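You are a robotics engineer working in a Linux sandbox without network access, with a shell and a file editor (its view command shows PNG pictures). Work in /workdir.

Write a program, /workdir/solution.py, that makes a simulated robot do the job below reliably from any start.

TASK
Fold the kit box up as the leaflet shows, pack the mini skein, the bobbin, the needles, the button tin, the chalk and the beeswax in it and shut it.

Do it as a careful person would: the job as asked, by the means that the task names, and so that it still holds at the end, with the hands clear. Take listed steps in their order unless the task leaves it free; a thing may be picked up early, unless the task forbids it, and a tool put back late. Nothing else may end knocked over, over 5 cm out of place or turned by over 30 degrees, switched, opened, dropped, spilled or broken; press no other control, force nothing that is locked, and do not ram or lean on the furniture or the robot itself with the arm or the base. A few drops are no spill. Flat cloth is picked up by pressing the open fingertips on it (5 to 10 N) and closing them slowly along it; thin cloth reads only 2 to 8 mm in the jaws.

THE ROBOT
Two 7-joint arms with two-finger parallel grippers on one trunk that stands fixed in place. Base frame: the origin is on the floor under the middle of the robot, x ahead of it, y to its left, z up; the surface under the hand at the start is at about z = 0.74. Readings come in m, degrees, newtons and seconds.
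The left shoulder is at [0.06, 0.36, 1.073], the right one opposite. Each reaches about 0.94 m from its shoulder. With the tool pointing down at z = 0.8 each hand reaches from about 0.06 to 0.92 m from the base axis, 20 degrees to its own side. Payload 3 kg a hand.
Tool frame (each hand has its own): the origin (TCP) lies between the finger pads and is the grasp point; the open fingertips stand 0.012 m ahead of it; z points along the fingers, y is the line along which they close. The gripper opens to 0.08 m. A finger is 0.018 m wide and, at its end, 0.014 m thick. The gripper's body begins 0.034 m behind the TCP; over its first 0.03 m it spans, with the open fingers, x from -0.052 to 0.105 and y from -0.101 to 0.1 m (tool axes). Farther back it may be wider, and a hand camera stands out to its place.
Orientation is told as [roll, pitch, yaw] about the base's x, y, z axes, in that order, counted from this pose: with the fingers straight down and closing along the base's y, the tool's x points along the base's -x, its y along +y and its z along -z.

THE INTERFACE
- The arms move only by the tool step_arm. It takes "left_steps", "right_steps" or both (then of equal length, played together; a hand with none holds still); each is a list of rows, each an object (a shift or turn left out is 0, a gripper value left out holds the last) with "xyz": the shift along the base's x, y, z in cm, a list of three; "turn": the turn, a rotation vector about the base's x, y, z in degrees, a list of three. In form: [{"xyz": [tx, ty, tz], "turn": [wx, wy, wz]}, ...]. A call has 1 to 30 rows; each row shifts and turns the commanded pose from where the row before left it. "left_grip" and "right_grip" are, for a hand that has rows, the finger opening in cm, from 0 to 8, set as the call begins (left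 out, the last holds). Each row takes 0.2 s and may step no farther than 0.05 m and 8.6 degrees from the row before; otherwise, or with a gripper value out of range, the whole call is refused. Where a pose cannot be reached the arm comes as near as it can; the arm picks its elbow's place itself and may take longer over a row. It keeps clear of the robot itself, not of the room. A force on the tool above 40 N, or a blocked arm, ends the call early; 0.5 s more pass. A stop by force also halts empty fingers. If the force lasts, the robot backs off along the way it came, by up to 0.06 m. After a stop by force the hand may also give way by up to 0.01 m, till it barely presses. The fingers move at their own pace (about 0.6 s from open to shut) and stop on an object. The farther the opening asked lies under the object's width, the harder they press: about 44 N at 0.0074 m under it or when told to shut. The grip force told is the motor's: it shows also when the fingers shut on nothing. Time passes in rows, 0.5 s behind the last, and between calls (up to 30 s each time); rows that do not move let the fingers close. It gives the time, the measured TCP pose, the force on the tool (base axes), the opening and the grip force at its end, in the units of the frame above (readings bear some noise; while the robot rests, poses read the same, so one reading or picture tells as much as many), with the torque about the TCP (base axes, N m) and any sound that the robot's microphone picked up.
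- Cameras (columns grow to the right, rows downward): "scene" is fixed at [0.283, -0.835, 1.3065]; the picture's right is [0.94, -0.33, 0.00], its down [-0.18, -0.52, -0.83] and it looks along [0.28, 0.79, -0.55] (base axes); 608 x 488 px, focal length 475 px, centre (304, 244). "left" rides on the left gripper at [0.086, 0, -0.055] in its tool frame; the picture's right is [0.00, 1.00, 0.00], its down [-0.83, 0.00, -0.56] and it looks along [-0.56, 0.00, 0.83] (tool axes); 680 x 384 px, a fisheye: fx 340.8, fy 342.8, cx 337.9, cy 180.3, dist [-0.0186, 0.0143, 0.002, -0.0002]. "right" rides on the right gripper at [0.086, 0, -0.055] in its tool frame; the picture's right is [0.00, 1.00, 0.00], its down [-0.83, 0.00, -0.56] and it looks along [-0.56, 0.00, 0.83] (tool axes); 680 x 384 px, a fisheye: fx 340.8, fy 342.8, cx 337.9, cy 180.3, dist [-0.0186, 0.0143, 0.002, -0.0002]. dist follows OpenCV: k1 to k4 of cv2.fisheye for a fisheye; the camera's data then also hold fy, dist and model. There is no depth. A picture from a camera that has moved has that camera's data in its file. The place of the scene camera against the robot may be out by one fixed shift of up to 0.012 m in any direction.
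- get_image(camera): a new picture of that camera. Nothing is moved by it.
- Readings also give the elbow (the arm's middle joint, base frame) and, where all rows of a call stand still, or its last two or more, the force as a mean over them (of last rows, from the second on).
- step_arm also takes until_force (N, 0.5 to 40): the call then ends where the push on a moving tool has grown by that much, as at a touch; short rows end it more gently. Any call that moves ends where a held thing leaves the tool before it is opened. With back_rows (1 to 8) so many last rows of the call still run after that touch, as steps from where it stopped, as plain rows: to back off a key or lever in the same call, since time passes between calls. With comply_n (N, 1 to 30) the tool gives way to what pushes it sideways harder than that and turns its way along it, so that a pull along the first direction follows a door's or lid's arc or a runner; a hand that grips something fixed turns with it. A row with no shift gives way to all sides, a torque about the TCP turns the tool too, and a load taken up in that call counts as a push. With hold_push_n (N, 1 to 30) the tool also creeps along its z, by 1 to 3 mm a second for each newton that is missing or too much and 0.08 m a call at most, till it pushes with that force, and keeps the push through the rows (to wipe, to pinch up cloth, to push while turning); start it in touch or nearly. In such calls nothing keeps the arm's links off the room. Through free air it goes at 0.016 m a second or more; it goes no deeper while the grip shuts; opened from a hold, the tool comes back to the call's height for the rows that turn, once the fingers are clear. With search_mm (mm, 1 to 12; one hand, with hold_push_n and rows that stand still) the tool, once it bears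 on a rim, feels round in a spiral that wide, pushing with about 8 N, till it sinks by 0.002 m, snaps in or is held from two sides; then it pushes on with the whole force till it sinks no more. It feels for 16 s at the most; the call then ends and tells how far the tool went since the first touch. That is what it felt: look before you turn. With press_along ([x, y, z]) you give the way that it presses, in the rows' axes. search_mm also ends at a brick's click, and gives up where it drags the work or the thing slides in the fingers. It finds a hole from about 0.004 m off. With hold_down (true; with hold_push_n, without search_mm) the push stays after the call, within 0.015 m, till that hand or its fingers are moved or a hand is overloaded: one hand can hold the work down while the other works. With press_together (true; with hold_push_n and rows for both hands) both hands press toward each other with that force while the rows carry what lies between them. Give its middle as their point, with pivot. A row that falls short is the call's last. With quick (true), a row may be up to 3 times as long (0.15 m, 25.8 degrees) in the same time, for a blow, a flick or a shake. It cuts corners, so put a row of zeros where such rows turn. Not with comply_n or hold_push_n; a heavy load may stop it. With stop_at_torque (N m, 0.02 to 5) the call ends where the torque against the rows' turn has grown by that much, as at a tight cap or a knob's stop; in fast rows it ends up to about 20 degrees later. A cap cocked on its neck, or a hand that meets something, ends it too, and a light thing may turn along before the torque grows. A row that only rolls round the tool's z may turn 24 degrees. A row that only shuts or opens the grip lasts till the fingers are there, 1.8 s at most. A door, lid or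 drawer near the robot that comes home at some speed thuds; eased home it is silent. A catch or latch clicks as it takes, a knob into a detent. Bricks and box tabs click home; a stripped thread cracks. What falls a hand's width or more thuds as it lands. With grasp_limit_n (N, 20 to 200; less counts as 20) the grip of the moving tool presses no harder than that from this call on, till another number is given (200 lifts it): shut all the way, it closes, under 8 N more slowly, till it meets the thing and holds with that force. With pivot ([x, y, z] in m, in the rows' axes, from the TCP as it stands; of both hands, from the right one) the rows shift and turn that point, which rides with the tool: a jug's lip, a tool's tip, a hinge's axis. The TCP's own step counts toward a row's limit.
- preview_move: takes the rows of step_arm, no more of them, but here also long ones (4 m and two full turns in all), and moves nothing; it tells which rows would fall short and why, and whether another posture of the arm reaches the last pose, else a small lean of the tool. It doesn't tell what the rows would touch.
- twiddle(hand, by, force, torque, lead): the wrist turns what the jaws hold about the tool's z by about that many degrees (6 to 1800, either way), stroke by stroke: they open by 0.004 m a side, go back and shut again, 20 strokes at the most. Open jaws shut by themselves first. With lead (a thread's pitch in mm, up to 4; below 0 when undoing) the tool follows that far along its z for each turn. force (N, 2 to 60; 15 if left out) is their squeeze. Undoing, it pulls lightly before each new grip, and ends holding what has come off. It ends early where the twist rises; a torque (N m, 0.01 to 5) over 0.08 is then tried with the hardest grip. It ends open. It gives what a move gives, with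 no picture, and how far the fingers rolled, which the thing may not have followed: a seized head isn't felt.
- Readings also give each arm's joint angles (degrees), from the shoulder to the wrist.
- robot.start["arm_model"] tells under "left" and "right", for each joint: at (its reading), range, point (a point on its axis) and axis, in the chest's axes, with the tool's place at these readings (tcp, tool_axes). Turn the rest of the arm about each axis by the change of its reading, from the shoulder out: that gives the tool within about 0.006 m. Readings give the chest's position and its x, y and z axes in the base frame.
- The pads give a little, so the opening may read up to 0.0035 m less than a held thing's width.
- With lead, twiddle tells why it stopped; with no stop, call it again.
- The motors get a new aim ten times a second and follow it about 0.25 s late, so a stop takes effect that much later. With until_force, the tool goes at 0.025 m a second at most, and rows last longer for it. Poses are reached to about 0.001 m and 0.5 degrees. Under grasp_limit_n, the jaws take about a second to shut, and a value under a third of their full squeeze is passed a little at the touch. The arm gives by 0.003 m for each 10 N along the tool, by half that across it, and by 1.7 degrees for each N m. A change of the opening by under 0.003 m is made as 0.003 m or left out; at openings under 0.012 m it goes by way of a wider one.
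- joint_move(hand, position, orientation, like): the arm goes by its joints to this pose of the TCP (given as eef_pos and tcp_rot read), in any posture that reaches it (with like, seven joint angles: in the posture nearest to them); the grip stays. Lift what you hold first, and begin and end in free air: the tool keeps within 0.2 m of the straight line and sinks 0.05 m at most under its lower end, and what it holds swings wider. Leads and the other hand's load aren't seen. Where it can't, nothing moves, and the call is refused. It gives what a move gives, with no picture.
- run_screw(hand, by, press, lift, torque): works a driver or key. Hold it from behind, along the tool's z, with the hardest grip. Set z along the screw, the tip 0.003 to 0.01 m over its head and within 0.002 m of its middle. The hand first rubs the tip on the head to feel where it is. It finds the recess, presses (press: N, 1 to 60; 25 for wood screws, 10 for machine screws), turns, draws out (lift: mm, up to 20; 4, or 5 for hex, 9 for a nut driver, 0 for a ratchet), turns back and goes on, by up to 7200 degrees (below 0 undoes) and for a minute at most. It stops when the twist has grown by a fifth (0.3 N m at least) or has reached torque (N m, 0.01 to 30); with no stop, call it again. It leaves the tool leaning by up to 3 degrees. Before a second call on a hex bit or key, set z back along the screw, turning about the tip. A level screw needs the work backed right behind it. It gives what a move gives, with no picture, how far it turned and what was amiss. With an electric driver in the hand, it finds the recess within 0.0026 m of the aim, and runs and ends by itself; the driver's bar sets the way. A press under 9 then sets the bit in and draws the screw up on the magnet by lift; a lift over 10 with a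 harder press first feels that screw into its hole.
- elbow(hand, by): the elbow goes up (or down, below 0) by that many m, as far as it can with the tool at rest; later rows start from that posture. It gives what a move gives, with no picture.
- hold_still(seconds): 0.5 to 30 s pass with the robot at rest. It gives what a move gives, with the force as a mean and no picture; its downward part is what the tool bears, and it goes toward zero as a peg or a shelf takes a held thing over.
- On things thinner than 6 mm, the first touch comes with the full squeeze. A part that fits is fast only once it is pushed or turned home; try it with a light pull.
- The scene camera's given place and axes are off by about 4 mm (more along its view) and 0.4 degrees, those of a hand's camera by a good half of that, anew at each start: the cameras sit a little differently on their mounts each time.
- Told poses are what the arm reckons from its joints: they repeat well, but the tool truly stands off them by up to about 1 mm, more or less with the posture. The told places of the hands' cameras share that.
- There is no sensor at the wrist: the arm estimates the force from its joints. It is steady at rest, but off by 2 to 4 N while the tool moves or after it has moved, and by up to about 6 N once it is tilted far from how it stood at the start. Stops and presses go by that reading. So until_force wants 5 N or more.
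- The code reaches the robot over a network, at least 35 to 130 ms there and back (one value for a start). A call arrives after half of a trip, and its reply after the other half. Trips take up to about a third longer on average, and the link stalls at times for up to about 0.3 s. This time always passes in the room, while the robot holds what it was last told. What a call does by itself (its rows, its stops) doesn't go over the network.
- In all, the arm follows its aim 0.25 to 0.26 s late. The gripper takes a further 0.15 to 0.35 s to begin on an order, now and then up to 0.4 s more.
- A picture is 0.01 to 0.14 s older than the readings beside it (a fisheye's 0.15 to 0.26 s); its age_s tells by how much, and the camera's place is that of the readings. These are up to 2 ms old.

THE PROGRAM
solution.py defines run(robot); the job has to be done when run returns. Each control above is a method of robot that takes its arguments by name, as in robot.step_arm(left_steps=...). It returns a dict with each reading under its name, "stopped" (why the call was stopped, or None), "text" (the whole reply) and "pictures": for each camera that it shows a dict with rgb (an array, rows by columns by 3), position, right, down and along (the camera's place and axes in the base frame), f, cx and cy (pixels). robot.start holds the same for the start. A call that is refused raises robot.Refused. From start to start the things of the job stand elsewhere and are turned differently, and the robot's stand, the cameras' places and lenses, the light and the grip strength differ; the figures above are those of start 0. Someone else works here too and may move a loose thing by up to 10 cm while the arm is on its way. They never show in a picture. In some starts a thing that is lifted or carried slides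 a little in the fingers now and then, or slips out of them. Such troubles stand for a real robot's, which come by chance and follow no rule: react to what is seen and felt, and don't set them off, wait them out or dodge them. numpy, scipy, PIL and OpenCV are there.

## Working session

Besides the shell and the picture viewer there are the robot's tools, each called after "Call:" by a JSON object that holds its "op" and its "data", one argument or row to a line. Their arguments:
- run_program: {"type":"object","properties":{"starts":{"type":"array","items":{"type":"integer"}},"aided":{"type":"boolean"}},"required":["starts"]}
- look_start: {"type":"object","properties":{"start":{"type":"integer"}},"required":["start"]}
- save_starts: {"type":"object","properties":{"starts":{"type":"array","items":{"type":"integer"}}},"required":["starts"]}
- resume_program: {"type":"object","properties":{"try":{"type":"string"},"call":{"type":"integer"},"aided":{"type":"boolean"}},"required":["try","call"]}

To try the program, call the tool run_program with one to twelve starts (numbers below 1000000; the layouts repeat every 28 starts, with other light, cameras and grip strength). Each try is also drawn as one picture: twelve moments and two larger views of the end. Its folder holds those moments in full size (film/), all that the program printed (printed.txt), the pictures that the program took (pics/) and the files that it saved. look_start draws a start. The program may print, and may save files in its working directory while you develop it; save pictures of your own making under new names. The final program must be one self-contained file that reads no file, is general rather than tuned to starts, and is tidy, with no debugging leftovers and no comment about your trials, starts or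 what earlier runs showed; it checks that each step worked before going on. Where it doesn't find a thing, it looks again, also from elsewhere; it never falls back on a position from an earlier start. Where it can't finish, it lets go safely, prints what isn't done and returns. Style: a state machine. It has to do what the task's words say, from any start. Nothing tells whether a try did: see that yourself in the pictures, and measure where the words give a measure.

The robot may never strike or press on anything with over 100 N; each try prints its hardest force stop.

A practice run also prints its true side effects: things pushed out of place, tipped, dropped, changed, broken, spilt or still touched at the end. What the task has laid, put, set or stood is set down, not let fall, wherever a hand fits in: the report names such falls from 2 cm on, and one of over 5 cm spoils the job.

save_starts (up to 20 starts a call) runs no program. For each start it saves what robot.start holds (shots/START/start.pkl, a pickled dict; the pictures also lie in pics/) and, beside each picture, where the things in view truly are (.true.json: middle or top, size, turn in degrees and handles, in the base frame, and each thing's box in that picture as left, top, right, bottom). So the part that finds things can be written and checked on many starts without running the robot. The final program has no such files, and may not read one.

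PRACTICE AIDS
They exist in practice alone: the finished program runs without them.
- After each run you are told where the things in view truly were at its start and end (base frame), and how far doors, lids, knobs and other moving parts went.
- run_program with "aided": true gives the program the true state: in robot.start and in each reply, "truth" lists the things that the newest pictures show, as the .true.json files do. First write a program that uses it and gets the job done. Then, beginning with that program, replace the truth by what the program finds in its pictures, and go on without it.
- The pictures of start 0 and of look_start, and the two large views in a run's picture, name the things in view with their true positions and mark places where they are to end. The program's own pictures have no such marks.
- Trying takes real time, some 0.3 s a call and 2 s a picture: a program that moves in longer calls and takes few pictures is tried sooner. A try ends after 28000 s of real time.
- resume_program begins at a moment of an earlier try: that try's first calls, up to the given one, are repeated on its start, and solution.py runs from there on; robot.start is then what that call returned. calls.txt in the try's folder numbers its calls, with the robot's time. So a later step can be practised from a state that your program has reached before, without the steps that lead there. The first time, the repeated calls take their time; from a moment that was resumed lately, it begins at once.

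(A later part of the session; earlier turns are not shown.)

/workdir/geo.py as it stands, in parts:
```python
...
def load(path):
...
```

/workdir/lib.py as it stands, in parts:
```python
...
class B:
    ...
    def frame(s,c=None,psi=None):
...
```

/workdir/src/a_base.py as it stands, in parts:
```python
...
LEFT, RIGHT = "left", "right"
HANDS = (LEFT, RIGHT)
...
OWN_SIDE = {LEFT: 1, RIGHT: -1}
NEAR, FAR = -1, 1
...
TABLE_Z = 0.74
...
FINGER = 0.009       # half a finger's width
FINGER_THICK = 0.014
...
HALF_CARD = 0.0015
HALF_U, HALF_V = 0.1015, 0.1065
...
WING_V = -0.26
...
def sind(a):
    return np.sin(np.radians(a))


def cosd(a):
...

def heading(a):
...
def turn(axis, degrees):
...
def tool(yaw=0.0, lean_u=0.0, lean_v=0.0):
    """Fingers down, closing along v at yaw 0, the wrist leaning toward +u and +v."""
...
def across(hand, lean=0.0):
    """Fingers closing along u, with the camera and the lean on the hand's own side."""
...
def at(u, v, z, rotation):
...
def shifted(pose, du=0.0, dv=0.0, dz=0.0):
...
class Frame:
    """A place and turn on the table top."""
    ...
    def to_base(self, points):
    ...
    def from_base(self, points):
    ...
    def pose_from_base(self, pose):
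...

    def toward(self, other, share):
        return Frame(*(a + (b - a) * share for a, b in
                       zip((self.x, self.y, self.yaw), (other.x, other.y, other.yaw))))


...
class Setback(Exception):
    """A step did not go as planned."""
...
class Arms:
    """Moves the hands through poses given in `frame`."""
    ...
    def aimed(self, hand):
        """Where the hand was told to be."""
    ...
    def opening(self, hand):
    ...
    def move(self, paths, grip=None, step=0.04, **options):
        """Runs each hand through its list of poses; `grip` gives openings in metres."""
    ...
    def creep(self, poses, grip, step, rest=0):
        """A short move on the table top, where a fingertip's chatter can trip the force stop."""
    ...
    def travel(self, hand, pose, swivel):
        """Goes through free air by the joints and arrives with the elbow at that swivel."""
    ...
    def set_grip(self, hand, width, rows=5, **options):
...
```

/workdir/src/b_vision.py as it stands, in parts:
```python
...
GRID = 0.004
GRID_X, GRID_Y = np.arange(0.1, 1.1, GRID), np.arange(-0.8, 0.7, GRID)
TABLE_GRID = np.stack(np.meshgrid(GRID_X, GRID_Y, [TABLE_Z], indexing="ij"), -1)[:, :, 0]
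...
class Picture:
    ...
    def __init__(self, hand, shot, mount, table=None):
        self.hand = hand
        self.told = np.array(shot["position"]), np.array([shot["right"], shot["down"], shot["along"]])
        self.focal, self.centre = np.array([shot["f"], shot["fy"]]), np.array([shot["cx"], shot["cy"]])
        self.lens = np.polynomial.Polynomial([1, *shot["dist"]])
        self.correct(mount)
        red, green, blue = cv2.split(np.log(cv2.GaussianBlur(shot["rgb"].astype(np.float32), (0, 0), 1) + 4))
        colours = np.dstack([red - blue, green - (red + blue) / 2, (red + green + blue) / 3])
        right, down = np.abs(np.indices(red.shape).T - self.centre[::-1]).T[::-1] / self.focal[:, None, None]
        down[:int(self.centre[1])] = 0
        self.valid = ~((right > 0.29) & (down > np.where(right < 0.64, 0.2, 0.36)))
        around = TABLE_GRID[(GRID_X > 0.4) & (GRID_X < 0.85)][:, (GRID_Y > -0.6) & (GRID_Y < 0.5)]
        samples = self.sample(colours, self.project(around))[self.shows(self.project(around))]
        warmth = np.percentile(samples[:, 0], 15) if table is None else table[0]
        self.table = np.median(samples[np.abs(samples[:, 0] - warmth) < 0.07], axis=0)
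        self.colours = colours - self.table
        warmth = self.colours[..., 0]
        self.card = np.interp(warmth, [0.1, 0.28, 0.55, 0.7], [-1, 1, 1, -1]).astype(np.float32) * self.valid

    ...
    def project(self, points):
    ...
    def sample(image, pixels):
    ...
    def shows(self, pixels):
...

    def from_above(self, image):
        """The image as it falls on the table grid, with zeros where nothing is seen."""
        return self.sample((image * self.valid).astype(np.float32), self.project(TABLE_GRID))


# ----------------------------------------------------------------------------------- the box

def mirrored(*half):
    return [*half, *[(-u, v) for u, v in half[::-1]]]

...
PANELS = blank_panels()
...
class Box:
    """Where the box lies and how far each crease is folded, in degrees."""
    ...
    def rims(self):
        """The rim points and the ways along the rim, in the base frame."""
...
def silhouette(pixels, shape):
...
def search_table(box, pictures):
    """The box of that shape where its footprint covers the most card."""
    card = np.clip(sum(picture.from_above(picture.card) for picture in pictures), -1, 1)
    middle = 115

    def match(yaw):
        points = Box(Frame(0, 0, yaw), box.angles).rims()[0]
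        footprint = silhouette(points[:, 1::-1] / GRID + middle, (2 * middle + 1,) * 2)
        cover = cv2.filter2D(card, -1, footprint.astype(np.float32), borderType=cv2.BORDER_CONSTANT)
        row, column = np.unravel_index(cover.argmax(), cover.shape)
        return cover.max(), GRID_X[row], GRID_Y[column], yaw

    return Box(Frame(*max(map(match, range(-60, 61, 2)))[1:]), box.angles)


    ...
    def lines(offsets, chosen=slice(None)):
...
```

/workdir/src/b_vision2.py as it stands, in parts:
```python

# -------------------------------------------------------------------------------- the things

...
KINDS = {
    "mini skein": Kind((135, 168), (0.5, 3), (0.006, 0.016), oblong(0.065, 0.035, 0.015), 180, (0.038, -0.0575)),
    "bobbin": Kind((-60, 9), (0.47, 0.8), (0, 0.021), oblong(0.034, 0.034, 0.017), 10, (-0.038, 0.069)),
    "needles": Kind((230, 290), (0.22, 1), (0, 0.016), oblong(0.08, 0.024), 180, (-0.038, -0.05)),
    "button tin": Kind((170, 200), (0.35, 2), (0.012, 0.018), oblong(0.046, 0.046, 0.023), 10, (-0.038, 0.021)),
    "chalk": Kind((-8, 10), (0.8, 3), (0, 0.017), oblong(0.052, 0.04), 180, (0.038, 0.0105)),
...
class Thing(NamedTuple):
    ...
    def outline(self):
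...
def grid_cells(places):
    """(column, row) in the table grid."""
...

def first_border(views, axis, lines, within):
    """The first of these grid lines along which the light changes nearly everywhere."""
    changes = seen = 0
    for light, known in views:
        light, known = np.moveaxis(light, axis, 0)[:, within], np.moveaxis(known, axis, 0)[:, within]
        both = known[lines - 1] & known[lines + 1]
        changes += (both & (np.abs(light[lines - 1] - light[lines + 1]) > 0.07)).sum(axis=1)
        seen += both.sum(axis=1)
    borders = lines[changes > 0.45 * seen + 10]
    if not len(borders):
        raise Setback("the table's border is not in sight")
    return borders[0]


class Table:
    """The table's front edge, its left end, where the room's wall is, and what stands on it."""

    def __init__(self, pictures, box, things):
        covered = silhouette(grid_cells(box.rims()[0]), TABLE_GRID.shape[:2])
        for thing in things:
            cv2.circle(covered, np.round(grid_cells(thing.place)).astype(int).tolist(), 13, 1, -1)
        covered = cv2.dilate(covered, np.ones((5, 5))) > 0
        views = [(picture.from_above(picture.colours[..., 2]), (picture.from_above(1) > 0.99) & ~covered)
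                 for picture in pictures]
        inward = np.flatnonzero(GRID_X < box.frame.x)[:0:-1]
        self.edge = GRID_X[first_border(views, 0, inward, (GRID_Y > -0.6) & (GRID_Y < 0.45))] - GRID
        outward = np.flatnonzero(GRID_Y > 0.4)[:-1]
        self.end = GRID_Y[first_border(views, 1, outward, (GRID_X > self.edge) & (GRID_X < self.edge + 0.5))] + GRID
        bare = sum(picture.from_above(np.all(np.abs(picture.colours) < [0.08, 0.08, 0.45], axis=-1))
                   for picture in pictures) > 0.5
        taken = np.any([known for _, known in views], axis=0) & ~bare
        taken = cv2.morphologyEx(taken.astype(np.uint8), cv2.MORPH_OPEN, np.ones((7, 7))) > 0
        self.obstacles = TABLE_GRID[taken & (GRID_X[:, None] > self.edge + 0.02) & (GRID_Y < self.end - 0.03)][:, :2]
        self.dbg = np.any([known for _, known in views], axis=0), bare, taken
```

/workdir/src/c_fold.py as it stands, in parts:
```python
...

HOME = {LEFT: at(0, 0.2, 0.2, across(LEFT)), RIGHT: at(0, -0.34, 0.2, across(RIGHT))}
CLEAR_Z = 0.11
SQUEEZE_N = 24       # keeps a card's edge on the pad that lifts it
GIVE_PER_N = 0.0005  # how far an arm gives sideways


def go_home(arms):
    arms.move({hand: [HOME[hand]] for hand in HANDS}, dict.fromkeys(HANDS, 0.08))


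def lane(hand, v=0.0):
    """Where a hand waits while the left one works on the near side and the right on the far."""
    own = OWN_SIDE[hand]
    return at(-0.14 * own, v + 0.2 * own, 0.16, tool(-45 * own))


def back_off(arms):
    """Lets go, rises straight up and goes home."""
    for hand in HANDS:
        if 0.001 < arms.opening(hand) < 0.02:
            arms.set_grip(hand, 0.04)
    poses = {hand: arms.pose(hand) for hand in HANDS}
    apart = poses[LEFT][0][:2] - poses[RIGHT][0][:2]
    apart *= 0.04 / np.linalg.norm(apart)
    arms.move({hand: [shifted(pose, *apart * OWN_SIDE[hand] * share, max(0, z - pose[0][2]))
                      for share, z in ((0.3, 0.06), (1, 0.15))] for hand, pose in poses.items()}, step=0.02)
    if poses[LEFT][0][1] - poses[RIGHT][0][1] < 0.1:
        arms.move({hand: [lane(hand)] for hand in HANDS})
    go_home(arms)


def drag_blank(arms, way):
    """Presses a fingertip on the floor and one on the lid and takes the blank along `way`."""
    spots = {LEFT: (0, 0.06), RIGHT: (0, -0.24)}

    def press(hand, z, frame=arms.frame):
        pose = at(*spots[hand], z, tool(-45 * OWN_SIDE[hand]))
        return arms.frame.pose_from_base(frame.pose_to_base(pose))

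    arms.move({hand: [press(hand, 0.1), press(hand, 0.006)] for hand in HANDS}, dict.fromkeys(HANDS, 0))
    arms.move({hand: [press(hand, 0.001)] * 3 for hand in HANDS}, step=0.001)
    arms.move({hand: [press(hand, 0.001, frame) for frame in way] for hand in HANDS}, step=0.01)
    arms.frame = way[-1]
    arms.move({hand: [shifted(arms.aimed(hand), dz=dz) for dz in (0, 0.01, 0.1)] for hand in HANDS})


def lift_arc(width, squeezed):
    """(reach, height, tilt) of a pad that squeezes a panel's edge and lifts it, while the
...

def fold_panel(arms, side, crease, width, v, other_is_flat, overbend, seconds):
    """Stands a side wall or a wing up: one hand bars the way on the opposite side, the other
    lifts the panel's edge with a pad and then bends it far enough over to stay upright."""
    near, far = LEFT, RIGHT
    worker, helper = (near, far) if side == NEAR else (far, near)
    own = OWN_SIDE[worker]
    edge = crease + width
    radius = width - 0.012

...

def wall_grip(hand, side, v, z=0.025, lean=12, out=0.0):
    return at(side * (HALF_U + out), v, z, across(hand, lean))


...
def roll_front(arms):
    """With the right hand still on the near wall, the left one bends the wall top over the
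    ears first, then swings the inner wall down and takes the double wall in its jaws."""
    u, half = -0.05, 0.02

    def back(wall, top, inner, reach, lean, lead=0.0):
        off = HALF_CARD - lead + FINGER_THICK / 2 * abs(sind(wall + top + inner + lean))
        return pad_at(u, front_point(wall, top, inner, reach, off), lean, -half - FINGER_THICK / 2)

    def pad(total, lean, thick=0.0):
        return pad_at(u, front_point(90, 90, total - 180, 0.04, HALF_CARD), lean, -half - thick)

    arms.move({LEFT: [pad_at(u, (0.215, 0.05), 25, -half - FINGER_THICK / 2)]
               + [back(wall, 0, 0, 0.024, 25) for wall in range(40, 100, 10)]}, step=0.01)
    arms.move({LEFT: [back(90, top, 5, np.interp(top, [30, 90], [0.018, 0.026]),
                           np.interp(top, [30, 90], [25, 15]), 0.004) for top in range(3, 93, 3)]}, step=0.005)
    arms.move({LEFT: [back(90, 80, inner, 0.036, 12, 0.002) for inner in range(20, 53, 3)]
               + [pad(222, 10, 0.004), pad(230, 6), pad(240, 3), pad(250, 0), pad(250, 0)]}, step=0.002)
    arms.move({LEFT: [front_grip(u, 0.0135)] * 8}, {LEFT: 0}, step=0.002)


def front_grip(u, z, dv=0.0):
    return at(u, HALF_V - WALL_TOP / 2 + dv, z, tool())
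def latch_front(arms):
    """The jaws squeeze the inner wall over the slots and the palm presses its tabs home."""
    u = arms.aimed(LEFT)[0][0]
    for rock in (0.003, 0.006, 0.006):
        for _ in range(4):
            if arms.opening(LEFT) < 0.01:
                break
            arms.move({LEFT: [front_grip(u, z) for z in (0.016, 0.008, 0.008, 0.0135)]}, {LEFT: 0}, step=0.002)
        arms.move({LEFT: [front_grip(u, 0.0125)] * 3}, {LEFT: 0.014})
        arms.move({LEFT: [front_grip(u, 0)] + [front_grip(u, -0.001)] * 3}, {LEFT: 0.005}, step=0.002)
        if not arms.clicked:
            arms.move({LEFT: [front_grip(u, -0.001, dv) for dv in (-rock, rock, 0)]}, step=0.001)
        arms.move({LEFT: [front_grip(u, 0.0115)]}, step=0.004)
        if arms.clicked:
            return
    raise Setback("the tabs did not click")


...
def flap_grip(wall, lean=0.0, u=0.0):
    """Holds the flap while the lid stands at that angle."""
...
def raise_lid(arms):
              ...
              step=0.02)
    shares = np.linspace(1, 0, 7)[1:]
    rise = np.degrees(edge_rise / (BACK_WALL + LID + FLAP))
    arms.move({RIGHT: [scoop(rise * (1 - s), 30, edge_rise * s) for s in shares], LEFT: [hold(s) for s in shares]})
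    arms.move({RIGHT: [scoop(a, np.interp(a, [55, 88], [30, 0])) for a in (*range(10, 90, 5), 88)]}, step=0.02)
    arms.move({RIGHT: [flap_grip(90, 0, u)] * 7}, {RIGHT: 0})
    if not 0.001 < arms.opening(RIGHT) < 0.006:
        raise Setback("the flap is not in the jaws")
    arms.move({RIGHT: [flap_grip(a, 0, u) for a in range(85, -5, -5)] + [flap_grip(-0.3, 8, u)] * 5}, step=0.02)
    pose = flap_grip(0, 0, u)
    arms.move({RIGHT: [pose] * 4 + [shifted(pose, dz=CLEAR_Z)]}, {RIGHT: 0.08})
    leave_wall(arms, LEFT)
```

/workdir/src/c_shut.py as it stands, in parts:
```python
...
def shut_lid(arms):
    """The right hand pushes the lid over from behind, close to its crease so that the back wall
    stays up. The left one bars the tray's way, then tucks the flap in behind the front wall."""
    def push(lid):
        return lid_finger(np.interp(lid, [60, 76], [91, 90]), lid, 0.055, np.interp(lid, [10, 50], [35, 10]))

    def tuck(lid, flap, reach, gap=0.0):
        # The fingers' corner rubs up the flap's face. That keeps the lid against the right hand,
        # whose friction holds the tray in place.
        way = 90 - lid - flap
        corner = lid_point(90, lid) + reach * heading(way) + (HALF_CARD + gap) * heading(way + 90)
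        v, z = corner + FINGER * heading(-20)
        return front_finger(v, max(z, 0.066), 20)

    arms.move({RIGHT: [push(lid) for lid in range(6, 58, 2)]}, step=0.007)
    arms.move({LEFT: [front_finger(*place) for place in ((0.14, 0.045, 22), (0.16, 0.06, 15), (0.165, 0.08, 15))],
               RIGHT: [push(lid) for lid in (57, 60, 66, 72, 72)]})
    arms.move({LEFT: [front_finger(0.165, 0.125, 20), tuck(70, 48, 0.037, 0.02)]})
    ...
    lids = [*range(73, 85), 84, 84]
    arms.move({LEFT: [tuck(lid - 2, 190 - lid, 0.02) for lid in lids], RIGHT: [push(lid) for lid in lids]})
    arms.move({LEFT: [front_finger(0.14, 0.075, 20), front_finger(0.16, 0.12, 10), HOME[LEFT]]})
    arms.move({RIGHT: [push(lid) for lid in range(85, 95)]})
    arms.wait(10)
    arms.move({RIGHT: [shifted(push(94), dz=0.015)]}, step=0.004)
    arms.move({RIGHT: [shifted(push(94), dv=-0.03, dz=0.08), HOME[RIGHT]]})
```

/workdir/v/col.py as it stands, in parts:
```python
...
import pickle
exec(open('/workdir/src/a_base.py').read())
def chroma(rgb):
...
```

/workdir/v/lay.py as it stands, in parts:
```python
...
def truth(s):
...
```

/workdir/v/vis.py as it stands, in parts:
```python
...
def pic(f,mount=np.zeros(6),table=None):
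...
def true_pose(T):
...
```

```bash
cd /workdir; python3 - <<'E'
s=open('src/b_vision2.py').read()
a=s.index('def first_border(')
s=s[:a]+'''def first_border(views, axis, lines, within):
    """The first of these grid lines along which the colour changes nearly everywhere."""
    changes = seen = 0
    for view in views:
        view = np.moveaxis(view, axis, 0)[:, within]
        change = np.abs(view[lines - 1] - view[lines + 1])
        changes += (change > [0.04, 0.04, 0.08]).any(axis=-1).sum(axis=1)
        seen += np.isfinite(change[..., 0]).sum(axis=1)
    borders = lines[changes > 0.45 * seen + 10]
    if not len(borders):
        raise Setback("the table's border is not in sight")
    return borders[0]


class Table:
    """The table's front edge, its left end, where the room's wall is, and what stands on it."""

    def __init__(self, pictures, box, things):
        covered = silhouette(grid_cells(box.rims()[0]), TABLE_GRID.shape[:2])
        for thing in things:
            cv2.circle(covered, np.round(grid_cells(thing.place)).astype(int).tolist(), 13, 1, -1)
        covered = cv2.dilate(covered, np.ones((5, 5))) > 0
        views = np.array([picture.from_above(picture.colours) for picture in pictures])
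        views[:, covered] = np.nan
        near = views.copy()
        near[[np.linalg.norm(TABLE_GRID - picture.position, axis=-1) > 0.6 for picture in pictures]] = np.nan
        inward = np.flatnonzero(GRID_X < box.frame.x)[:0:-1]
        self.edge = GRID_X[first_border(near, 0, inward, (GRID_Y > -0.6) & (GRID_Y < 0.45))] - GRID / 2
        outward = np.flatnonzero(GRID_Y > 0.4)[:-1]
        self.end = GRID_Y[first_border(near, 1, outward, (GRID_X > self.edge) & (GRID_X < self.edge + 0.5))] + GRID
        bare = (np.abs(views) < [0.08, 0.08, 0.45]).all(axis=-1).any(axis=0)
        taken = np.isfinite(views[..., 0]).any(axis=0) & ~bare
        taken = cv2.morphologyEx(taken.astype(np.uint8), cv2.MORPH_OPEN, np.ones((7, 7))) > 0
        self.obstacles = TABLE_GRID[taken & (GRID_X[:, None] > self.edge + 0.1) & (GRID_Y < self.end - 0.03)][:, :2]
'''
open('src/b_vision2.py','w').write(s)
s=open('src/b_vision.py').read()
a=s.index('    def from_above(');b=s.index('# -------',a)
s=s[:a]+'''    def from_above(self, image):
        """The image as it falls on the table grid, with NaN where nothing is seen."""
        pixels = self.project(TABLE_GRID)
        view = self.sample(image, pixels)
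        view[~self.shows(pixels)] = np.nan
        return view


'''+s[b:]
s=s.replace("card = np.clip(sum(picture.from_above(picture.card) for picture in pictures), -1, 1)","card = np.nansum([picture.from_above(picture.card) for picture in pictures], axis=0).clip(-1, 1)")
s=s.replace('''        samples = self.sample(colours, self.project(around))[self.shows(self.project(around))]
''','''        samples = samples[np.isfinite(samples[:, 0])]
''').replace('''        around = TABLE_GRID[(GRID_X > 0.4) & (GRID_X < 0.85)][:, (GRID_Y > -0.6) & (GRID_Y < 0.5)]
''','''        samples = self.from_above(colours)[np.outer(np.abs(GRID_X - 0.62) < 0.2, np.abs(GRID_Y) < 0.5)]
''')
open('src/b_vision.py','w').write(s)
E
cat > v/t_tab.py <<'E'
exec(open('/workdir/v/vis.py').read())
for s in range(28):
    d=f'runs/082_start{s}'
    ps=[pic(f'shots/{s}/pics/000_{h}.png') for h in HANDS]+[pic(f) for f in sorted(glob.glob(d+'/pics/*.png')) if 'scene' not in f and '000_' not in f]
    T=truth(s); c,yaw=true_pose(T); b=Box(Frame(*c,yaw),{})
    th=[Thing(n,np.array(T[n]['centre'][:2]),0,0,0) for n in KINDS]
    try: t=Table(ps,b,th); o=t.obstacles; print(s,len(ps),'%.3f %.3f foot %.3f'%(t.edge,t.end,o[(o[:,1]>-0.6)][:,0].min()),end=' | ')
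    except Setback: pass
E
python3 v/t_tab.py
```

```text
0 2 0.430 0.576 foot 0.836 | 2 2 0.334 0.576 foot 0.760 | 4 2 0.330 0.528 foot 0.736 | 5 2 0.386 0.524 foot 0.780 | 6 2 0.282 0.532 foot 0.760 | 7 2 0.330 0.576 foot 0.756 | 9 2 0.330 0.576 foot 0.740 | 11 2 0.382 0.528 foot 0.864 | 14 6 0.234 0.528 foot 0.696 | 16 6 0.434 0.576 foot 0.840 | 17 6 0.234 0.524 foot 0.628 | 19 6 0.434 0.576 foot 0.808 | 21 4 0.334 0.580 foot 0.760 | 22 2 0.386 0.528 foot 0.844 | 23 2 0.382 0.528 foot 0.768 | 25 2 0.386 0.532 foot 0.840 | 
```

```bash
cd /workdir
python3 - <<'E'
s=open('src/c_fold.py').read()
a=s.index('HOME = {'); b=s.index('def drag_blank')
s=s[:a]+'''CLEAR_Z = 0.11
SQUEEZE_N = 24       # keeps a card's edge on the pad that lifts it
GIVE_PER_N = 0.0005  # how far an arm gives sideways
LEAST_X = 0.42       # nearer than this a raised hand crowds its own shoulder


def home(arms, hand):
    """Where a hand waits with its camera on the box."""
    x, y, _ = arms.frame.to_base([0, {LEFT: 0.2, RIGHT: -0.34}[hand], 0])
    return arms.frame.pose_from_base(at(max(x, LEAST_X), y, TABLE_Z + 0.2, across(hand)))


def go_home(arms):
    arms.move({hand: [home(arms, hand)] * 3 for hand in HANDS}, dict.fromkeys(HANDS, 0.08))


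def lane(hand, v=0.0):
    """Where a hand waits while the left one works on the near side and the right on the far."""
    own = OWN_SIDE[hand]
    return at(-0.14 * own, v + 0.2 * own, 0.16, tool(-45 * own))


def back_off(arms):
    """Lets go of the card, rises straight up and goes home."""
    for hand in HANDS:
        if 0.001 < arms.opening(hand) < 0.015:
            arms.set_grip(hand, 0.04)
    poses = {hand: arms.pose(hand) for hand in HANDS}
    apart = poses[LEFT][0][:2] - poses[RIGHT][0][:2]
    apart *= 0.04 / np.linalg.norm(apart) if np.linalg.norm(apart) < 0.35 else 0
    arms.move({hand: [shifted(pose, *apart * OWN_SIDE[hand] * share, max(0, z - pose[0][2]))
                      for share, z in ((0.3, 0.06), (1, 0.15))] for hand, pose in poses.items()},
              step=0.02, grasp_limit_n=FIRM_N)
    v = {hand: pose[0][1] for hand, pose in poses.items()}
    if v[LEFT] - v[RIGHT] < 0.1:
        arms.move({hand: [lane(hand, (v[LEFT] + v[RIGHT]) / 2)] for hand in HANDS})
    elif v[LEFT] > TURNING_V:
        arms.move({LEFT: [shifted(arms.aimed(LEFT), dv=TURNING_V - v[LEFT])]})
    for hand in HANDS:
        arms.travel(hand, home(arms, hand), 0)


'''+s[b:]
a=s.index('def fold_panel'); b=s.index('def wall_grip')
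s=s[:a]+'''class SideFold:
    """Stands a side wall or a wing up. One hand bars the way on the opposite side; the other
    lifts the panel's edge with a pad and then bends it far enough over to stay upright."""

    # The squeeze makes the far arm give upward and the near one downward.
    SINK = {LEFT: -0.0003, RIGHT: -0.0035}

    def __init__(self, arms, side, crease, width, v, other_is_flat):
        self.arms, self.side, self.crease, self.width, self.v = arms, side, crease, width, v
        self.other_is_flat = other_is_flat
        self.worker, self.helper = (LEFT, RIGHT) if side == NEAR else (RIGHT, LEFT)
        self.edge = crease + width
        self.radius = width - 0.012
        self.grip = {self.worker: 0.08, self.helper: 0 if other_is_flat else 0.08}

    def pad(self, reach, z, tilt):
        own, side = OWN_SIDE[self.worker], self.side
        jaw = turn("x", -own * 10) @ turn("y", -side * tilt) @ [-side * 0.04, 0, 0]
        return jaw + [side * reach, self.v, z + FINGER * sind(10)], tool(-90 * own, -side * tilt, own * 10)

    def bar(self, gap, z):
        if self.other_is_flat:
            return at(-self.side * (self.edge + FINGER + gap), self.v, FINGER_THICK * sind(17) + z,
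                      tool(0, 0, OWN_SIDE[self.helper] * 17))
        return at(-self.side * (self.crease + HALF_CARD + FINGER + gap), self.v, 0.001 + z, tool(0, -self.side * 9, 0))

    def push(self, reach, z):
        return at(self.side * (reach + FINGER), self.v, z, tool())

    def bend(self, angle):
        reach, z = self.radius * heading(angle) + 0.0005 * heading(angle + 90)
        return self.push(self.crease + reach, HALF_CARD + z)

    def bent_angle(self):
        u, _, z = self.arms.pose(self.worker)[0]
        return np.degrees(np.arctan2(z - HALF_CARD, abs(u) - FINGER - self.crease) + HALF_CARD / self.radius)

    def close_in(self, poses):
        """Brings the bar down and against the card while the worker passes these five poses."""
        arms, worker, helper = self.arms, self.worker, self.helper
        skim = -0.0003 if self.other_is_flat else 0.0015
        arms.travel(RIGHT, lane(RIGHT, self.v), np.interp(self.v, [WING_V, 0], [-45, -25]))
        arms.move({hand: [lane(hand, self.v)] for hand in HANDS})
        arms.move({worker: poses[:3], helper: [self.bar(0.012, 0.14), self.bar(0.007, 0.02), self.bar(0.007, 0.004)]},
                  self.grip)
        arms.creep({worker: poses[3], helper: self.bar(0.007, skim)}, self.grip, 0.0008)
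        arms.creep({worker: poses[4], helper: self.bar(-0.001, skim)}, self.grip, 0.0017)

    def squeeze(self, depth):
        self.arms.creep({self.worker: self.pad(self.edge - depth, self.SINK[self.worker], -3),
                         self.helper: self.bar(-depth, self.SINK[self.helper] - 0.0007)}, self.grip, 0.002, rest=2)
        return (self.arms.force(RIGHT)[0] - self.arms.force(LEFT)[0]) / 2

    def lift_edge(self):
        arms, worker, helper, edge = self.arms, self.worker, self.helper, self.edge
        self.close_in([self.pad(edge + gap, z, -3) for gap, z in
                       ((0.011, 0.14), (0.007, 0.02), (0.007, 0.004), (0.007, 0), (-0.001, -0.0003))])
        depth = 0.0105
        force = self.squeeze(depth)
        if force < SQUEEZE_N / 3:
            raise Setback("the card's edges are not between the hands")
        if force < SQUEEZE_N - 2:
            depth += min(0.005, (SQUEEZE_N - force) * GIVE_PER_N)
            self.squeeze(depth)
        arms.move({worker: [self.pad(reach, z + 0.7 * self.SINK[worker], tilt)
                            for reach, z, tilt in lift_arc(self.width, edge - depth)]}, step=0.01)
        if abs(arms.force(helper)[0]) < 7:
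            raise Setback("the edge slipped off the pad")
        arms.move({worker: [self.pad(edge - 0.009, 0.68 * self.width, 0), self.pad(edge + 0.001, 0.05, 0),
                            self.push(edge + 0.004, 0.045), self.push(edge + 0.004, 0.006)],
                   helper: [self.bar(-0.001, -0.001)]}, step=0.02)

    def run(self, angle, overbend, seconds):
        """Folds the panel on from the angle at which it stands."""
        arms, worker, helper, crease, width = self.arms, self.worker, self.helper, self.crease, self.width
        if angle < 15:
            self.lift_edge()
        else:
            self.close_in([self.push(self.edge + 0.007, z) for z in (0.14, 0.02, 0.006, 0.006, 0.006)])
        rising = [self.push(crease + width * cosd(a) - 0.002, max(0.006, width * sind(a) - 0.017))
                  for a in (25, 30, 40, 50, 60, 70, 80)]
        arms.move({worker: rising, helper: [self.bar(-0.003, self.SINK[helper] / 2 - 0.001)]}, step=0.01)
        arms.move({worker: [self.bend(a) for a in (*np.linspace(90, overbend, 10), overbend, overbend)]}, step=0.01)
        aim = overbend
        for _ in range(round(seconds / 3)):
            aim = np.clip(aim + np.clip(overbend - self.bent_angle(), -4, 4), overbend - 5, overbend + 10)
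            arms.move({worker: [self.bend(aim)] * 12}, step=0.001)
        outside = self.push(crease + 0.024, self.radius)
        arms.move({worker: [self.bend(a) for a in np.linspace(overbend, 90, 6)] + [outside],
                   helper: [self.bar(-0.001, -0.001)]}, step=0.01)
        arms.move({worker: [outside, self.push(crease + 0.024, CLEAR_Z)],
                   helper: [self.bar(0.012, 0.006), self.bar(0.012, CLEAR_Z)]})
        arms.move({hand: [shifted(arms.aimed(hand), du=-0.02 * OWN_SIDE[hand], dz=0.04), lane(hand, self.v)]
                   for hand in HANDS})


'''+s[b:]
s=s.replace('''    arms.move({LEFT: [front_grip(u, 0.0135)] * 8}, {LEFT: 0}, step=0.002)
''','''    arms.move({LEFT: [front_grip(u, 0.0135)] * 8}, {LEFT: 0}, step=0.002)
    if arms.opening(LEFT) < 0.007:
        raise Setback("the double wall is not in the jaws")
''')
s=s.replace('''    u = arms.aimed(LEFT)[0][0]
    for rock''','''    u = arms.aimed(LEFT)[0][0]
    arms.clicked = False
    for rock''')
s=s.replace("[flap_grip(-0.3, 8, u)] * 5","[flap_grip(-0.3, 4, u)] * 5")
open('src/c_fold.py','w').write(s)
s=open('src/c_shut.py').read()
s=s.replace("HOME[LEFT]","home(arms, LEFT)").replace("HOME[RIGHT]","home(arms, RIGHT)")
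s=s.replace("for lid in range(85, 95)]","for lid in range(85, 94)]").replace("push(94)","push(93)")
open('src/c_shut.py','w').write(s)
E
cat > src/c_pack.py <<'E'


# ----------------------------------------------------------------------------------- packing

HOVER_Z = 0.1
CARRY_Z = 0.035      # clears the things on the table
OVER_WALL_Z = 0.075
GRASP_Z = 0.0065
RELEASE_Z = 0.0125   # the palm just clears the walls
GRASP_MARGIN = 0.009
GENTLE_N, FIRM_N = 20, 200
TURNING_V = 0.25     # beyond this the hand keeps its yaw, for the room's wall may be near
PUT_YAW = -90
WRIST_RANGE = -195, 105


def bearing(arms, place):
    """The direction from the left shoulder to that (u, v), in the box frame."""
    u, v = place - arms.frame.from_base(arms.chains[LEFT].points[0])[:2]
    return np.degrees(np.arctan2(v, u))


def hand_yaw(arms):
    """The left hand's yaw, counted round the way that its wrist has turned."""
    tip, rotation = arms.aimed(LEFT)
    about = arms.reply["left_joint angles"][6] + bearing(arms, tip[:2])
    return about + (np.degrees(np.arctan2(-rotation[0, 1], rotation[1, 1])) - about + 180) % 360 - 180


def sweep_hand(arms, end, yaw, z):
    """A level path for the left hand to that (u, v), which does any wide turn near the box."""
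    start, yaw_start = arms.aimed(LEFT)[0][:2], hand_yaw(arms)
    inner = [np.array([place[0], min(place[1], TURNING_V)]) for place in (start, end)]
    shares = np.linspace(0, 1, 2 + int(abs(yaw - yaw_start) / 60)) if abs(yaw - yaw_start) > 15 else []
    middle = [at(*(inner[0] + (inner[1] - inner[0]) * s), z, tool(yaw_start + (yaw - yaw_start) * s)) for s in shares]
    return [at(*start, z, tool(yaw_start))] + middle + [at(*end, z, tool(yaw))]


def pick(arms, place, yaw, width):
    def pose(z):
        return at(*place, z, tool(yaw))

    arms.move({LEFT: [pose(0.05), pose(0.03)]}, {LEFT: width + 2 * GRASP_MARGIN}, step=0.02)
    arms.move({LEFT: [pose(GRASP_Z)]}, step=0.006, until_force=12)
    arms.move({LEFT: [pose(GRASP_Z)] * 6}, {LEFT: 0}, grasp_limit_n=GENTLE_N)
    if not 0.7 * width < arms.opening(LEFT) < width + 0.008:
        arms.set_grip(LEFT, min(0.08, arms.opening(LEFT) + 2 * GRASP_MARGIN))
        raise Setback("the thing is not squarely in the jaws")


def put(arms, slot):
    def pose(z):
        return at(*slot, z, tool(PUT_YAW))

    arms.move({LEFT: [pose(OVER_WALL_Z), pose(0.03)]})
    arms.move({LEFT: [pose(RELEASE_Z)]}, step=0.006, until_force=10)
    arms.move({LEFT: [pose(RELEASE_Z)] * 4 + [pose(HOVER_Z)]}, {LEFT: arms.opening(LEFT) + 0.012}, grasp_limit_n=FIRM_N)


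def pull_in(arms, place, reach):
    """Two fingertips go down behind a thing by the room's wall and draw it toward the box."""
    def pose(dv, z):
        return at(place[0], place[1] + dv, z, tool(90, 0, -20))

    behind = reach + FINGER + 0.006
    arms.move({LEFT: [pose(behind, HOVER_Z), pose(behind, 0.03)]}, {LEFT: 0.012})
    arms.move({LEFT: [pose(behind, 0.008), pose(behind - 0.05, 0.008)]}, step=0.006, until_force=15)
    arms.move({LEFT: [pose(behind - 0.045, 0.01), pose(behind - 0.045, HOVER_Z), at(*place - [0, 0.045], HOVER_Z, tool(90))]})
E
cat > src/c_plan.py <<'E'


# ---------------------------------------------------------------------------------- planning

WALL_GAP = 0.018     # between the table's end and the room's wall
BODY = np.array([[-0.125, -0.101], [0.052, 0.101]])   # the hand from above, at yaw 0


def clearance(points, rectangle):
    """How far the nearest point lies outside a rectangle, given by its low and high corner."""
    return np.maximum(rectangle[0] - points, points - rectangle[1]).max(axis=1).min(initial=1)


def outlines(things):
    return np.vstack([np.zeros((0, 2))] + [thing.outline() for thing in things])


def work_place(table, things, ahead, highest_y):
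    """A place for the box with room for the hands beside it and `ahead` free before its middle."""
    beside = table.obstacles[np.abs(table.obstacles[:, 1] + 0.2) < 0.35]
    x = max(min(0.5, beside[:, 0].min(initial=1) - 0.23), table.edge + 0.135)
    points = outlines(things)
    return Frame(x, min(highest_y, points[np.abs(points[:, 0] - x) < 0.2, 1].min(initial=1) - ahead))


def drag_way(start, goal, table, things):
    """Frames from start to goal along which the flat blank keeps clearest of everything else."""
    points = np.vstack([table.obstacles[::5], outlines(things)])
    points = np.c_[points, np.zeros(len(points))]
    parts = [np.array([np.min(outline, axis=0), np.max(outline, axis=0)]) for _, _, outline in PANELS.values()]

    def merit(middle):
        frames = [a.toward(b, share) for a, b in ((start, middle), (middle, goal)) for share in (0.25, 0.5, 0.75, 1)]
        gaps = [min(clearance(frame.from_base(points)[:, :2], part) for part in parts) for frame in frames]
        return np.minimum(gaps, 0.015).sum() - 0.02 * (start.distance(middle) + middle.distance(goal))

    def between(a, b):
        return a, (a + b) / 2, b

    middles = [Frame(x, y, yaw) for x in between(start.x, goal.x) for yaw in between(start.yaw, goal.yaw)
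               for y in (*between(start.y, goal.y), min(start.y, goal.y) - 0.04)]
    return [max(middles, key=merit), goal]


def plan_grasp(arms, thing, others, table):
    """The best yaw to grip a thing with, the room that it leaves the hand, and the fingers."""
    kind = KINDS[thing.name]
    place = arms.frame.from_base([*thing.place, 0])[:2]
    tray = arms.frame.to_base(np.c_[np.linspace(-HALF_U, HALF_U, 9), np.full(9, HALF_V), np.zeros(9)])[:, :2]
    wall = np.c_[GRID_X, np.full(len(GRID_X), table.end + WALL_GAP)]
    tall, low = np.vstack([table.obstacles, tray, wall]), outlines(others)
    reach = kind.width / 2 + GRASP_MARGIN + FINGER_THICK
    fingers = np.array([[-FINGER, -reach], [FINGER, reach]])

    def rooms(yaw):
        axes = turn("z", yaw + arms.frame.yaw)[:2, :2]
        return clearance((tall - thing.place) @ axes, BODY), clearance((low - thing.place) @ axes, fingers)

    def merit(yaw):
        hand, finger = rooms(yaw)
        return 3 * min(hand, 0.02) + min(finger, 0.012) - 2e-5 * abs(yaw - PUT_YAW)

    yaws = thing.yaw - arms.frame.yaw + np.arange(-540, 361, kind.symmetry)
    wrist = yaws - bearing(arms, place)
    yaw = max(yaws[(WRIST_RANGE[0] < wrist) & (wrist < WRIST_RANGE[1])], key=merit)
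    return (yaw, *rooms(yaw))
E
python3 - <<'E'
s=open('/workdir/src/a_base.py').read()
s=s.replace('''    def toward(self, other, share):''','''    def distance(self, other):
        """How far the blank's ends would go from here to there."""
        ends = [[0, 0.2, 0], [0, -0.4, 0]]
        return np.linalg.norm(self.to_base(ends) - other.to_base(ends), axis=1).max()

    def toward(self, other, share):''')
open('/workdir/src/a_base.py','w').write(s)
E
cat > v/t_plan.py <<'E'
exec(open('/workdir/v/vis.py').read())
off={'mini skein':90,'needles':90,'chalk':90,'beeswax':30,'bobbin':0,'button tin':0}
EDGE={0:.43,1:.43,2:.33,3:.28,4:.28,5:.38,6:.28,7:.33,8:.23,9:.33,10:.38,11:.38,12:.23,13:.28,14:.23,15:.28,16:.43,17:.23,18:.23,19:.43,20:.23,21:.33,22:.38,23:.38,24:.23,25:.38,26:.28,27:.28}
class R: 
    start=pickle.load(open('shots/5/start.pkl','rb'))
a=Arms(R)
fb=first_border
def first_border(v,axis,l,w): return fb(v,axis,l,w) if axis else int(round((EDGE[s]-0.1)/GRID))
for s in range(28):
    ps=[pic(f'shots/{s}/pics/000_{h}.png') for h in HANDS]
    T=truth(s); c,yaw=true_pose(T); b=Box(Frame(*c,yaw),{})
    th=[Thing(n,np.array(T[n]['centre'][:2]),(T[n]['yaw']+off[n])%KINDS[n].symmetry,0,0) for n in KINDS]
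    t=Table(ps,b,th); g=work_place(t,th,0.27,-0.12); t0=time.time(); w=drag_way(b.frame,g,t,th); dt=time.time()-t0
    pts=np.vstack([t.obstacles,outlines(th)]); pts=np.c_[pts,0*pts[:,0]]
    parts = [np.array([np.min(o, axis=0), np.max(o, axis=0)]) for _, _, o in PANELS.values()]
    gap=lambda f:min(clearance(f.from_base(pts)[:,:2],p) for p in parts)
    gs=[gap(x.toward(y,k)) for x,y in ((b.frame,w[0]),w) for k in np.linspace(0,1,9)]
    print(s,'goal %.3f %.3f len %.2f mid(%.2f %.2f %.0f) gap0 %.0f min %.0f'%(g.x,g.y,b.frame.distance(g),w[0].x,w[0].y,w[0].yaw,gs[0]*1e3,min(gs)*1e3),'y2 %.3f'%work_place(t,th,0.143,0).y,end=' ')
    a.frame=g
    for i,x in enumerate(th):
        y,h,f=plan_grasp(a,x,th[i+1:],t)
        if h<0.012 or f<0.004: print('[%s %.0f h%.0f f%.0f]'%(x.name[:4],y,h*1e3,f*1e3),end='')
    print()
print(dt)
E
python3 v/t_plan.py
```

```text
0 goal 0.561 -0.120 len 0.18 mid(0.59 -0.05 -26) gap0 29 min 29 y2 0.000 [need -11 h-36 f79]
1 goal 0.561 -0.120 len 0.16 mid(0.61 -0.04 11) gap0 19 min 19 y2 0.000 
2 goal 0.500 -0.120 len 0.23 mid(0.55 0.02 -27) gap0 15 min 15 y2 0.000 
3 goal 0.482 -0.120 len 0.12 mid(0.45 -0.02 10) gap0 34 min 34 y2 0.000 
4 goal 0.500 -0.120 len 0.06 mid(0.47 -0.14 -4) gap0 100 min 82 y2 0.000 [mini -56 h-7 f31]
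5 goal 0.513 -0.120 len 0.07 mid(0.51 -0.12 0) gap0 2 min 2 y2 0.000 [bees 63 h-1 f1000]
6 goal 0.500 -0.148 len 0.13 mid(0.55 -0.04 -11) gap0 26 min 26 y2 -0.021 
7 goal 0.500 -0.120 len 0.15 mid(0.50 -0.12 0) gap0 5 min 5 y2 0.000 
8 goal 0.394 -0.120 len 0.04 mid(0.41 -0.09 1) gap0 31 min 31 y2 0.000 
9 goal 0.500 -0.120 len 0.16 mid(0.52 0.03 -8) gap0 27 min 27 y2 0.000 [need 45 h-10 f128]
10 goal 0.513 -0.146 len 0.10 mid(0.51 -0.15 0) gap0 10 min 9 y2 -0.019 [chal 20 h-17 f258]
11 goal 0.513 -0.133 len 0.21 mid(0.58 -0.13 0) gap0 11 min 11 y2 -0.006 
12 goal 0.462 -0.120 len 0.09 mid(0.49 -0.04 -2) gap0 28 min 28 y2 0.000 
13 goal 0.430 -0.151 len 0.10 mid(0.43 -0.15 0) gap0 6 min 6 y2 -0.024 
14 goal 0.466 -0.120 len 0.20 mid(0.47 -0.12 0) gap0 15 min 15 y2 0.000 
15 goal 0.414 -0.120 len 0.09 mid(0.41 -0.12 0) gap0 6 min 6 y2 0.000 
16 goal 0.561 -0.131 len 0.18 mid(0.56 -0.13 0) gap0 7 min 7 y2 -0.004 [chal 55 h-13 f267]
17 goal 0.398 -0.120 len 0.09 mid(0.39 -0.03 0) gap0 36 min 33 y2 0.000 
18 goal 0.458 -0.120 len 0.13 mid(0.46 -0.00 -8) gap0 28 min 28 y2 0.000 
19 goal 0.561 -0.120 len 0.19 mid(0.59 -0.06 20) gap0 15 min 15 y2 0.000 
20 goal 0.390 -0.120 len 0.13 mid(0.41 -0.02 8) gap0 43 min 43 y2 0.000 
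21 goal 0.500 -0.120 len 0.21 mid(0.53 -0.07 -31) gap0 31 min 31 y2 0.000 
22 goal 0.513 -0.120 len 0.18 mid(0.55 -0.12 -15) gap0 31 min 21 y2 0.000 
23 goal 0.513 -0.120 len 0.12 mid(0.51 -0.12 0) gap0 15 min 15 y2 0.000 
24 goal 0.446 -0.120 len 0.16 mid(0.45 0.04 3) gap0 38 min 38 y2 0.000 [chal 8 h-25 f151]
25 goal 0.513 -0.120 len 0.10 mid(0.55 -0.07 -15) gap0 22 min 22 y2 0.000 [need -86 h165 f3][chal -51 h11 f118]
26 goal 0.438 -0.120 len 0.11 mid(0.45 -0.08 12) gap0 44 min 44 y2 0.000 [bees -64 h-11 f1000]
27 goal 0.500 -0.123 len 0.08 mid(0.51 -0.12 -13) gap0 51 min 42 y2 0.000 
0.65570068359375
```

```bash
cd /workdir; python3 - <<'E'
s=open('src/c_plan.py').read()
a=s.index('def drag_way'); b=s.index('def plan_grasp')
s=s[:a]+s[b:]
s=s.replace('''BODY = np.array([[-0.125, -0.101], [0.052, 0.101]])   # the hand from above, at yaw 0
''','''LEANS_BACK = 0.03    # the leaflet, from its foot to the height of the palm
# The hand's body and its camera from above, at yaw 0.
BODY = np.array([[[-0.052, -0.101], [0.052, 0.101]], [[-0.115, -0.035], [0, 0.035]]])
''')
s=s.replace("np.vstack([table.obstacles, tray, wall])","np.vstack([table.obstacles + [LEANS_BACK, 0], tray, wall])")
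s=s.replace("return clearance((tall - thing.place) @ axes, BODY), clearance((low - thing.place) @ axes, fingers)","return (min(clearance((tall - thing.place) @ axes, part) for part in BODY),\n                clearance((low - thing.place) @ axes, fingers))")
open('src/c_plan.py','w').write(s)
s=open('v/t_plan.py').read()
s=s.replace("t0=time.time(); w=drag_way(b.frame,g,t,th); dt=time.time()-t0","""w=[b.frame,g]
    L=T.get('kit box leaflet')
    if L:
        P=np.stack(np.meshgrid(np.arange(-0.1,0.2,0.004),np.arange(-0.21,0.211,0.004)),-1).reshape(-1,2)
        t.obstacles=P@turn('z',L['yaw']+90)[:2,:2].T+L['centre'][:2]
    else: print('(no leaflet)',end='')""").replace("print(dt)","").replace("mid(%.2f %.2f %.0f) ","").replace("w[0].x,w[0].y,w[0].yaw,","")
open('v/t_plan.py','w').write(s)
E
python3 v/t_plan.py
```

```text
(no leaflet)0 goal 0.561 -0.120 len 0.18 gap0 29 min 29 y2 0.000 [need -11 h-24 f79]
(no leaflet)1 goal 0.561 -0.120 len 0.16 gap0 19 min 19 y2 0.000 
(no leaflet)2 goal 0.500 -0.120 len 0.23 gap0 15 min 15 y2 0.000 
3 goal 0.482 -0.120 len 0.12 gap0 34 min 34 y2 0.000 
(no leaflet)4 goal 0.500 -0.120 len 0.06 gap0 100 min 82 y2 0.000 
(no leaflet)5 goal 0.513 -0.120 len 0.07 gap0 2 min 2 y2 0.000 [bees 63 h-1 f1000]
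(no leaflet)6 goal 0.500 -0.148 len 0.13 gap0 26 min 26 y2 -0.021 
(no leaflet)7 goal 0.500 -0.120 len 0.15 gap0 5 min 5 y2 0.000 
8 goal 0.394 -0.120 len 0.04 gap0 31 min 31 y2 0.000 
(no leaflet)9 goal 0.500 -0.120 len 0.16 gap0 27 min 27 y2 0.000 [need -135 h-10 f128]
10 goal 0.513 -0.146 len 0.10 gap0 10 min 9 y2 -0.019 [chal -160 h3 f258]
(no leaflet)11 goal 0.513 -0.133 len 0.21 gap0 11 min 11 y2 -0.006 
(no leaflet)12 goal 0.462 -0.120 len 0.09 gap0 28 min 28 y2 0.000 
13 goal 0.430 -0.151 len 0.10 gap0 -5 min -5 y2 -0.024 
14 goal 0.466 -0.120 len 0.20 gap0 0 min 0 y2 0.000 
15 goal 0.414 -0.120 len 0.09 gap0 -0 min -0 y2 0.000 
(no leaflet)16 goal 0.561 -0.131 len 0.18 gap0 7 min 7 y2 -0.004 [chal 55 h-13 f267]
(no leaflet)17 goal 0.398 -0.120 len 0.09 gap0 36 min 33 y2 0.000 
18 goal 0.458 -0.120 len 0.13 gap0 28 min 28 y2 0.000 
(no leaflet)19 goal 0.561 -0.120 len 0.19 gap0 15 min 15 y2 0.000 
20 goal 0.390 -0.120 len 0.13 gap0 43 min 43 y2 0.000 
21 goal 0.500 -0.120 len 0.21 gap0 27 min 27 y2 0.000 
(no leaflet)22 goal 0.513 -0.120 len 0.18 gap0 31 min 13 y2 0.000 
(no leaflet)23 goal 0.513 -0.120 len 0.12 gap0 15 min 15 y2 0.000 
24 goal 0.446 -0.120 len 0.16 gap0 38 min 38 y2 0.000 [chal -172 h-4 f151]
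(no leaflet)25 goal 0.513 -0.120 len 0.10 gap0 22 min 22 y2 0.000 [need -86 h165 f3]
26 goal 0.438 -0.120 len 0.11 gap0 44 min 44 y2 0.000 
(no leaflet)27 goal 0.500 -0.123 len 0.08 gap0 51 min 42 y2 0.000 
```

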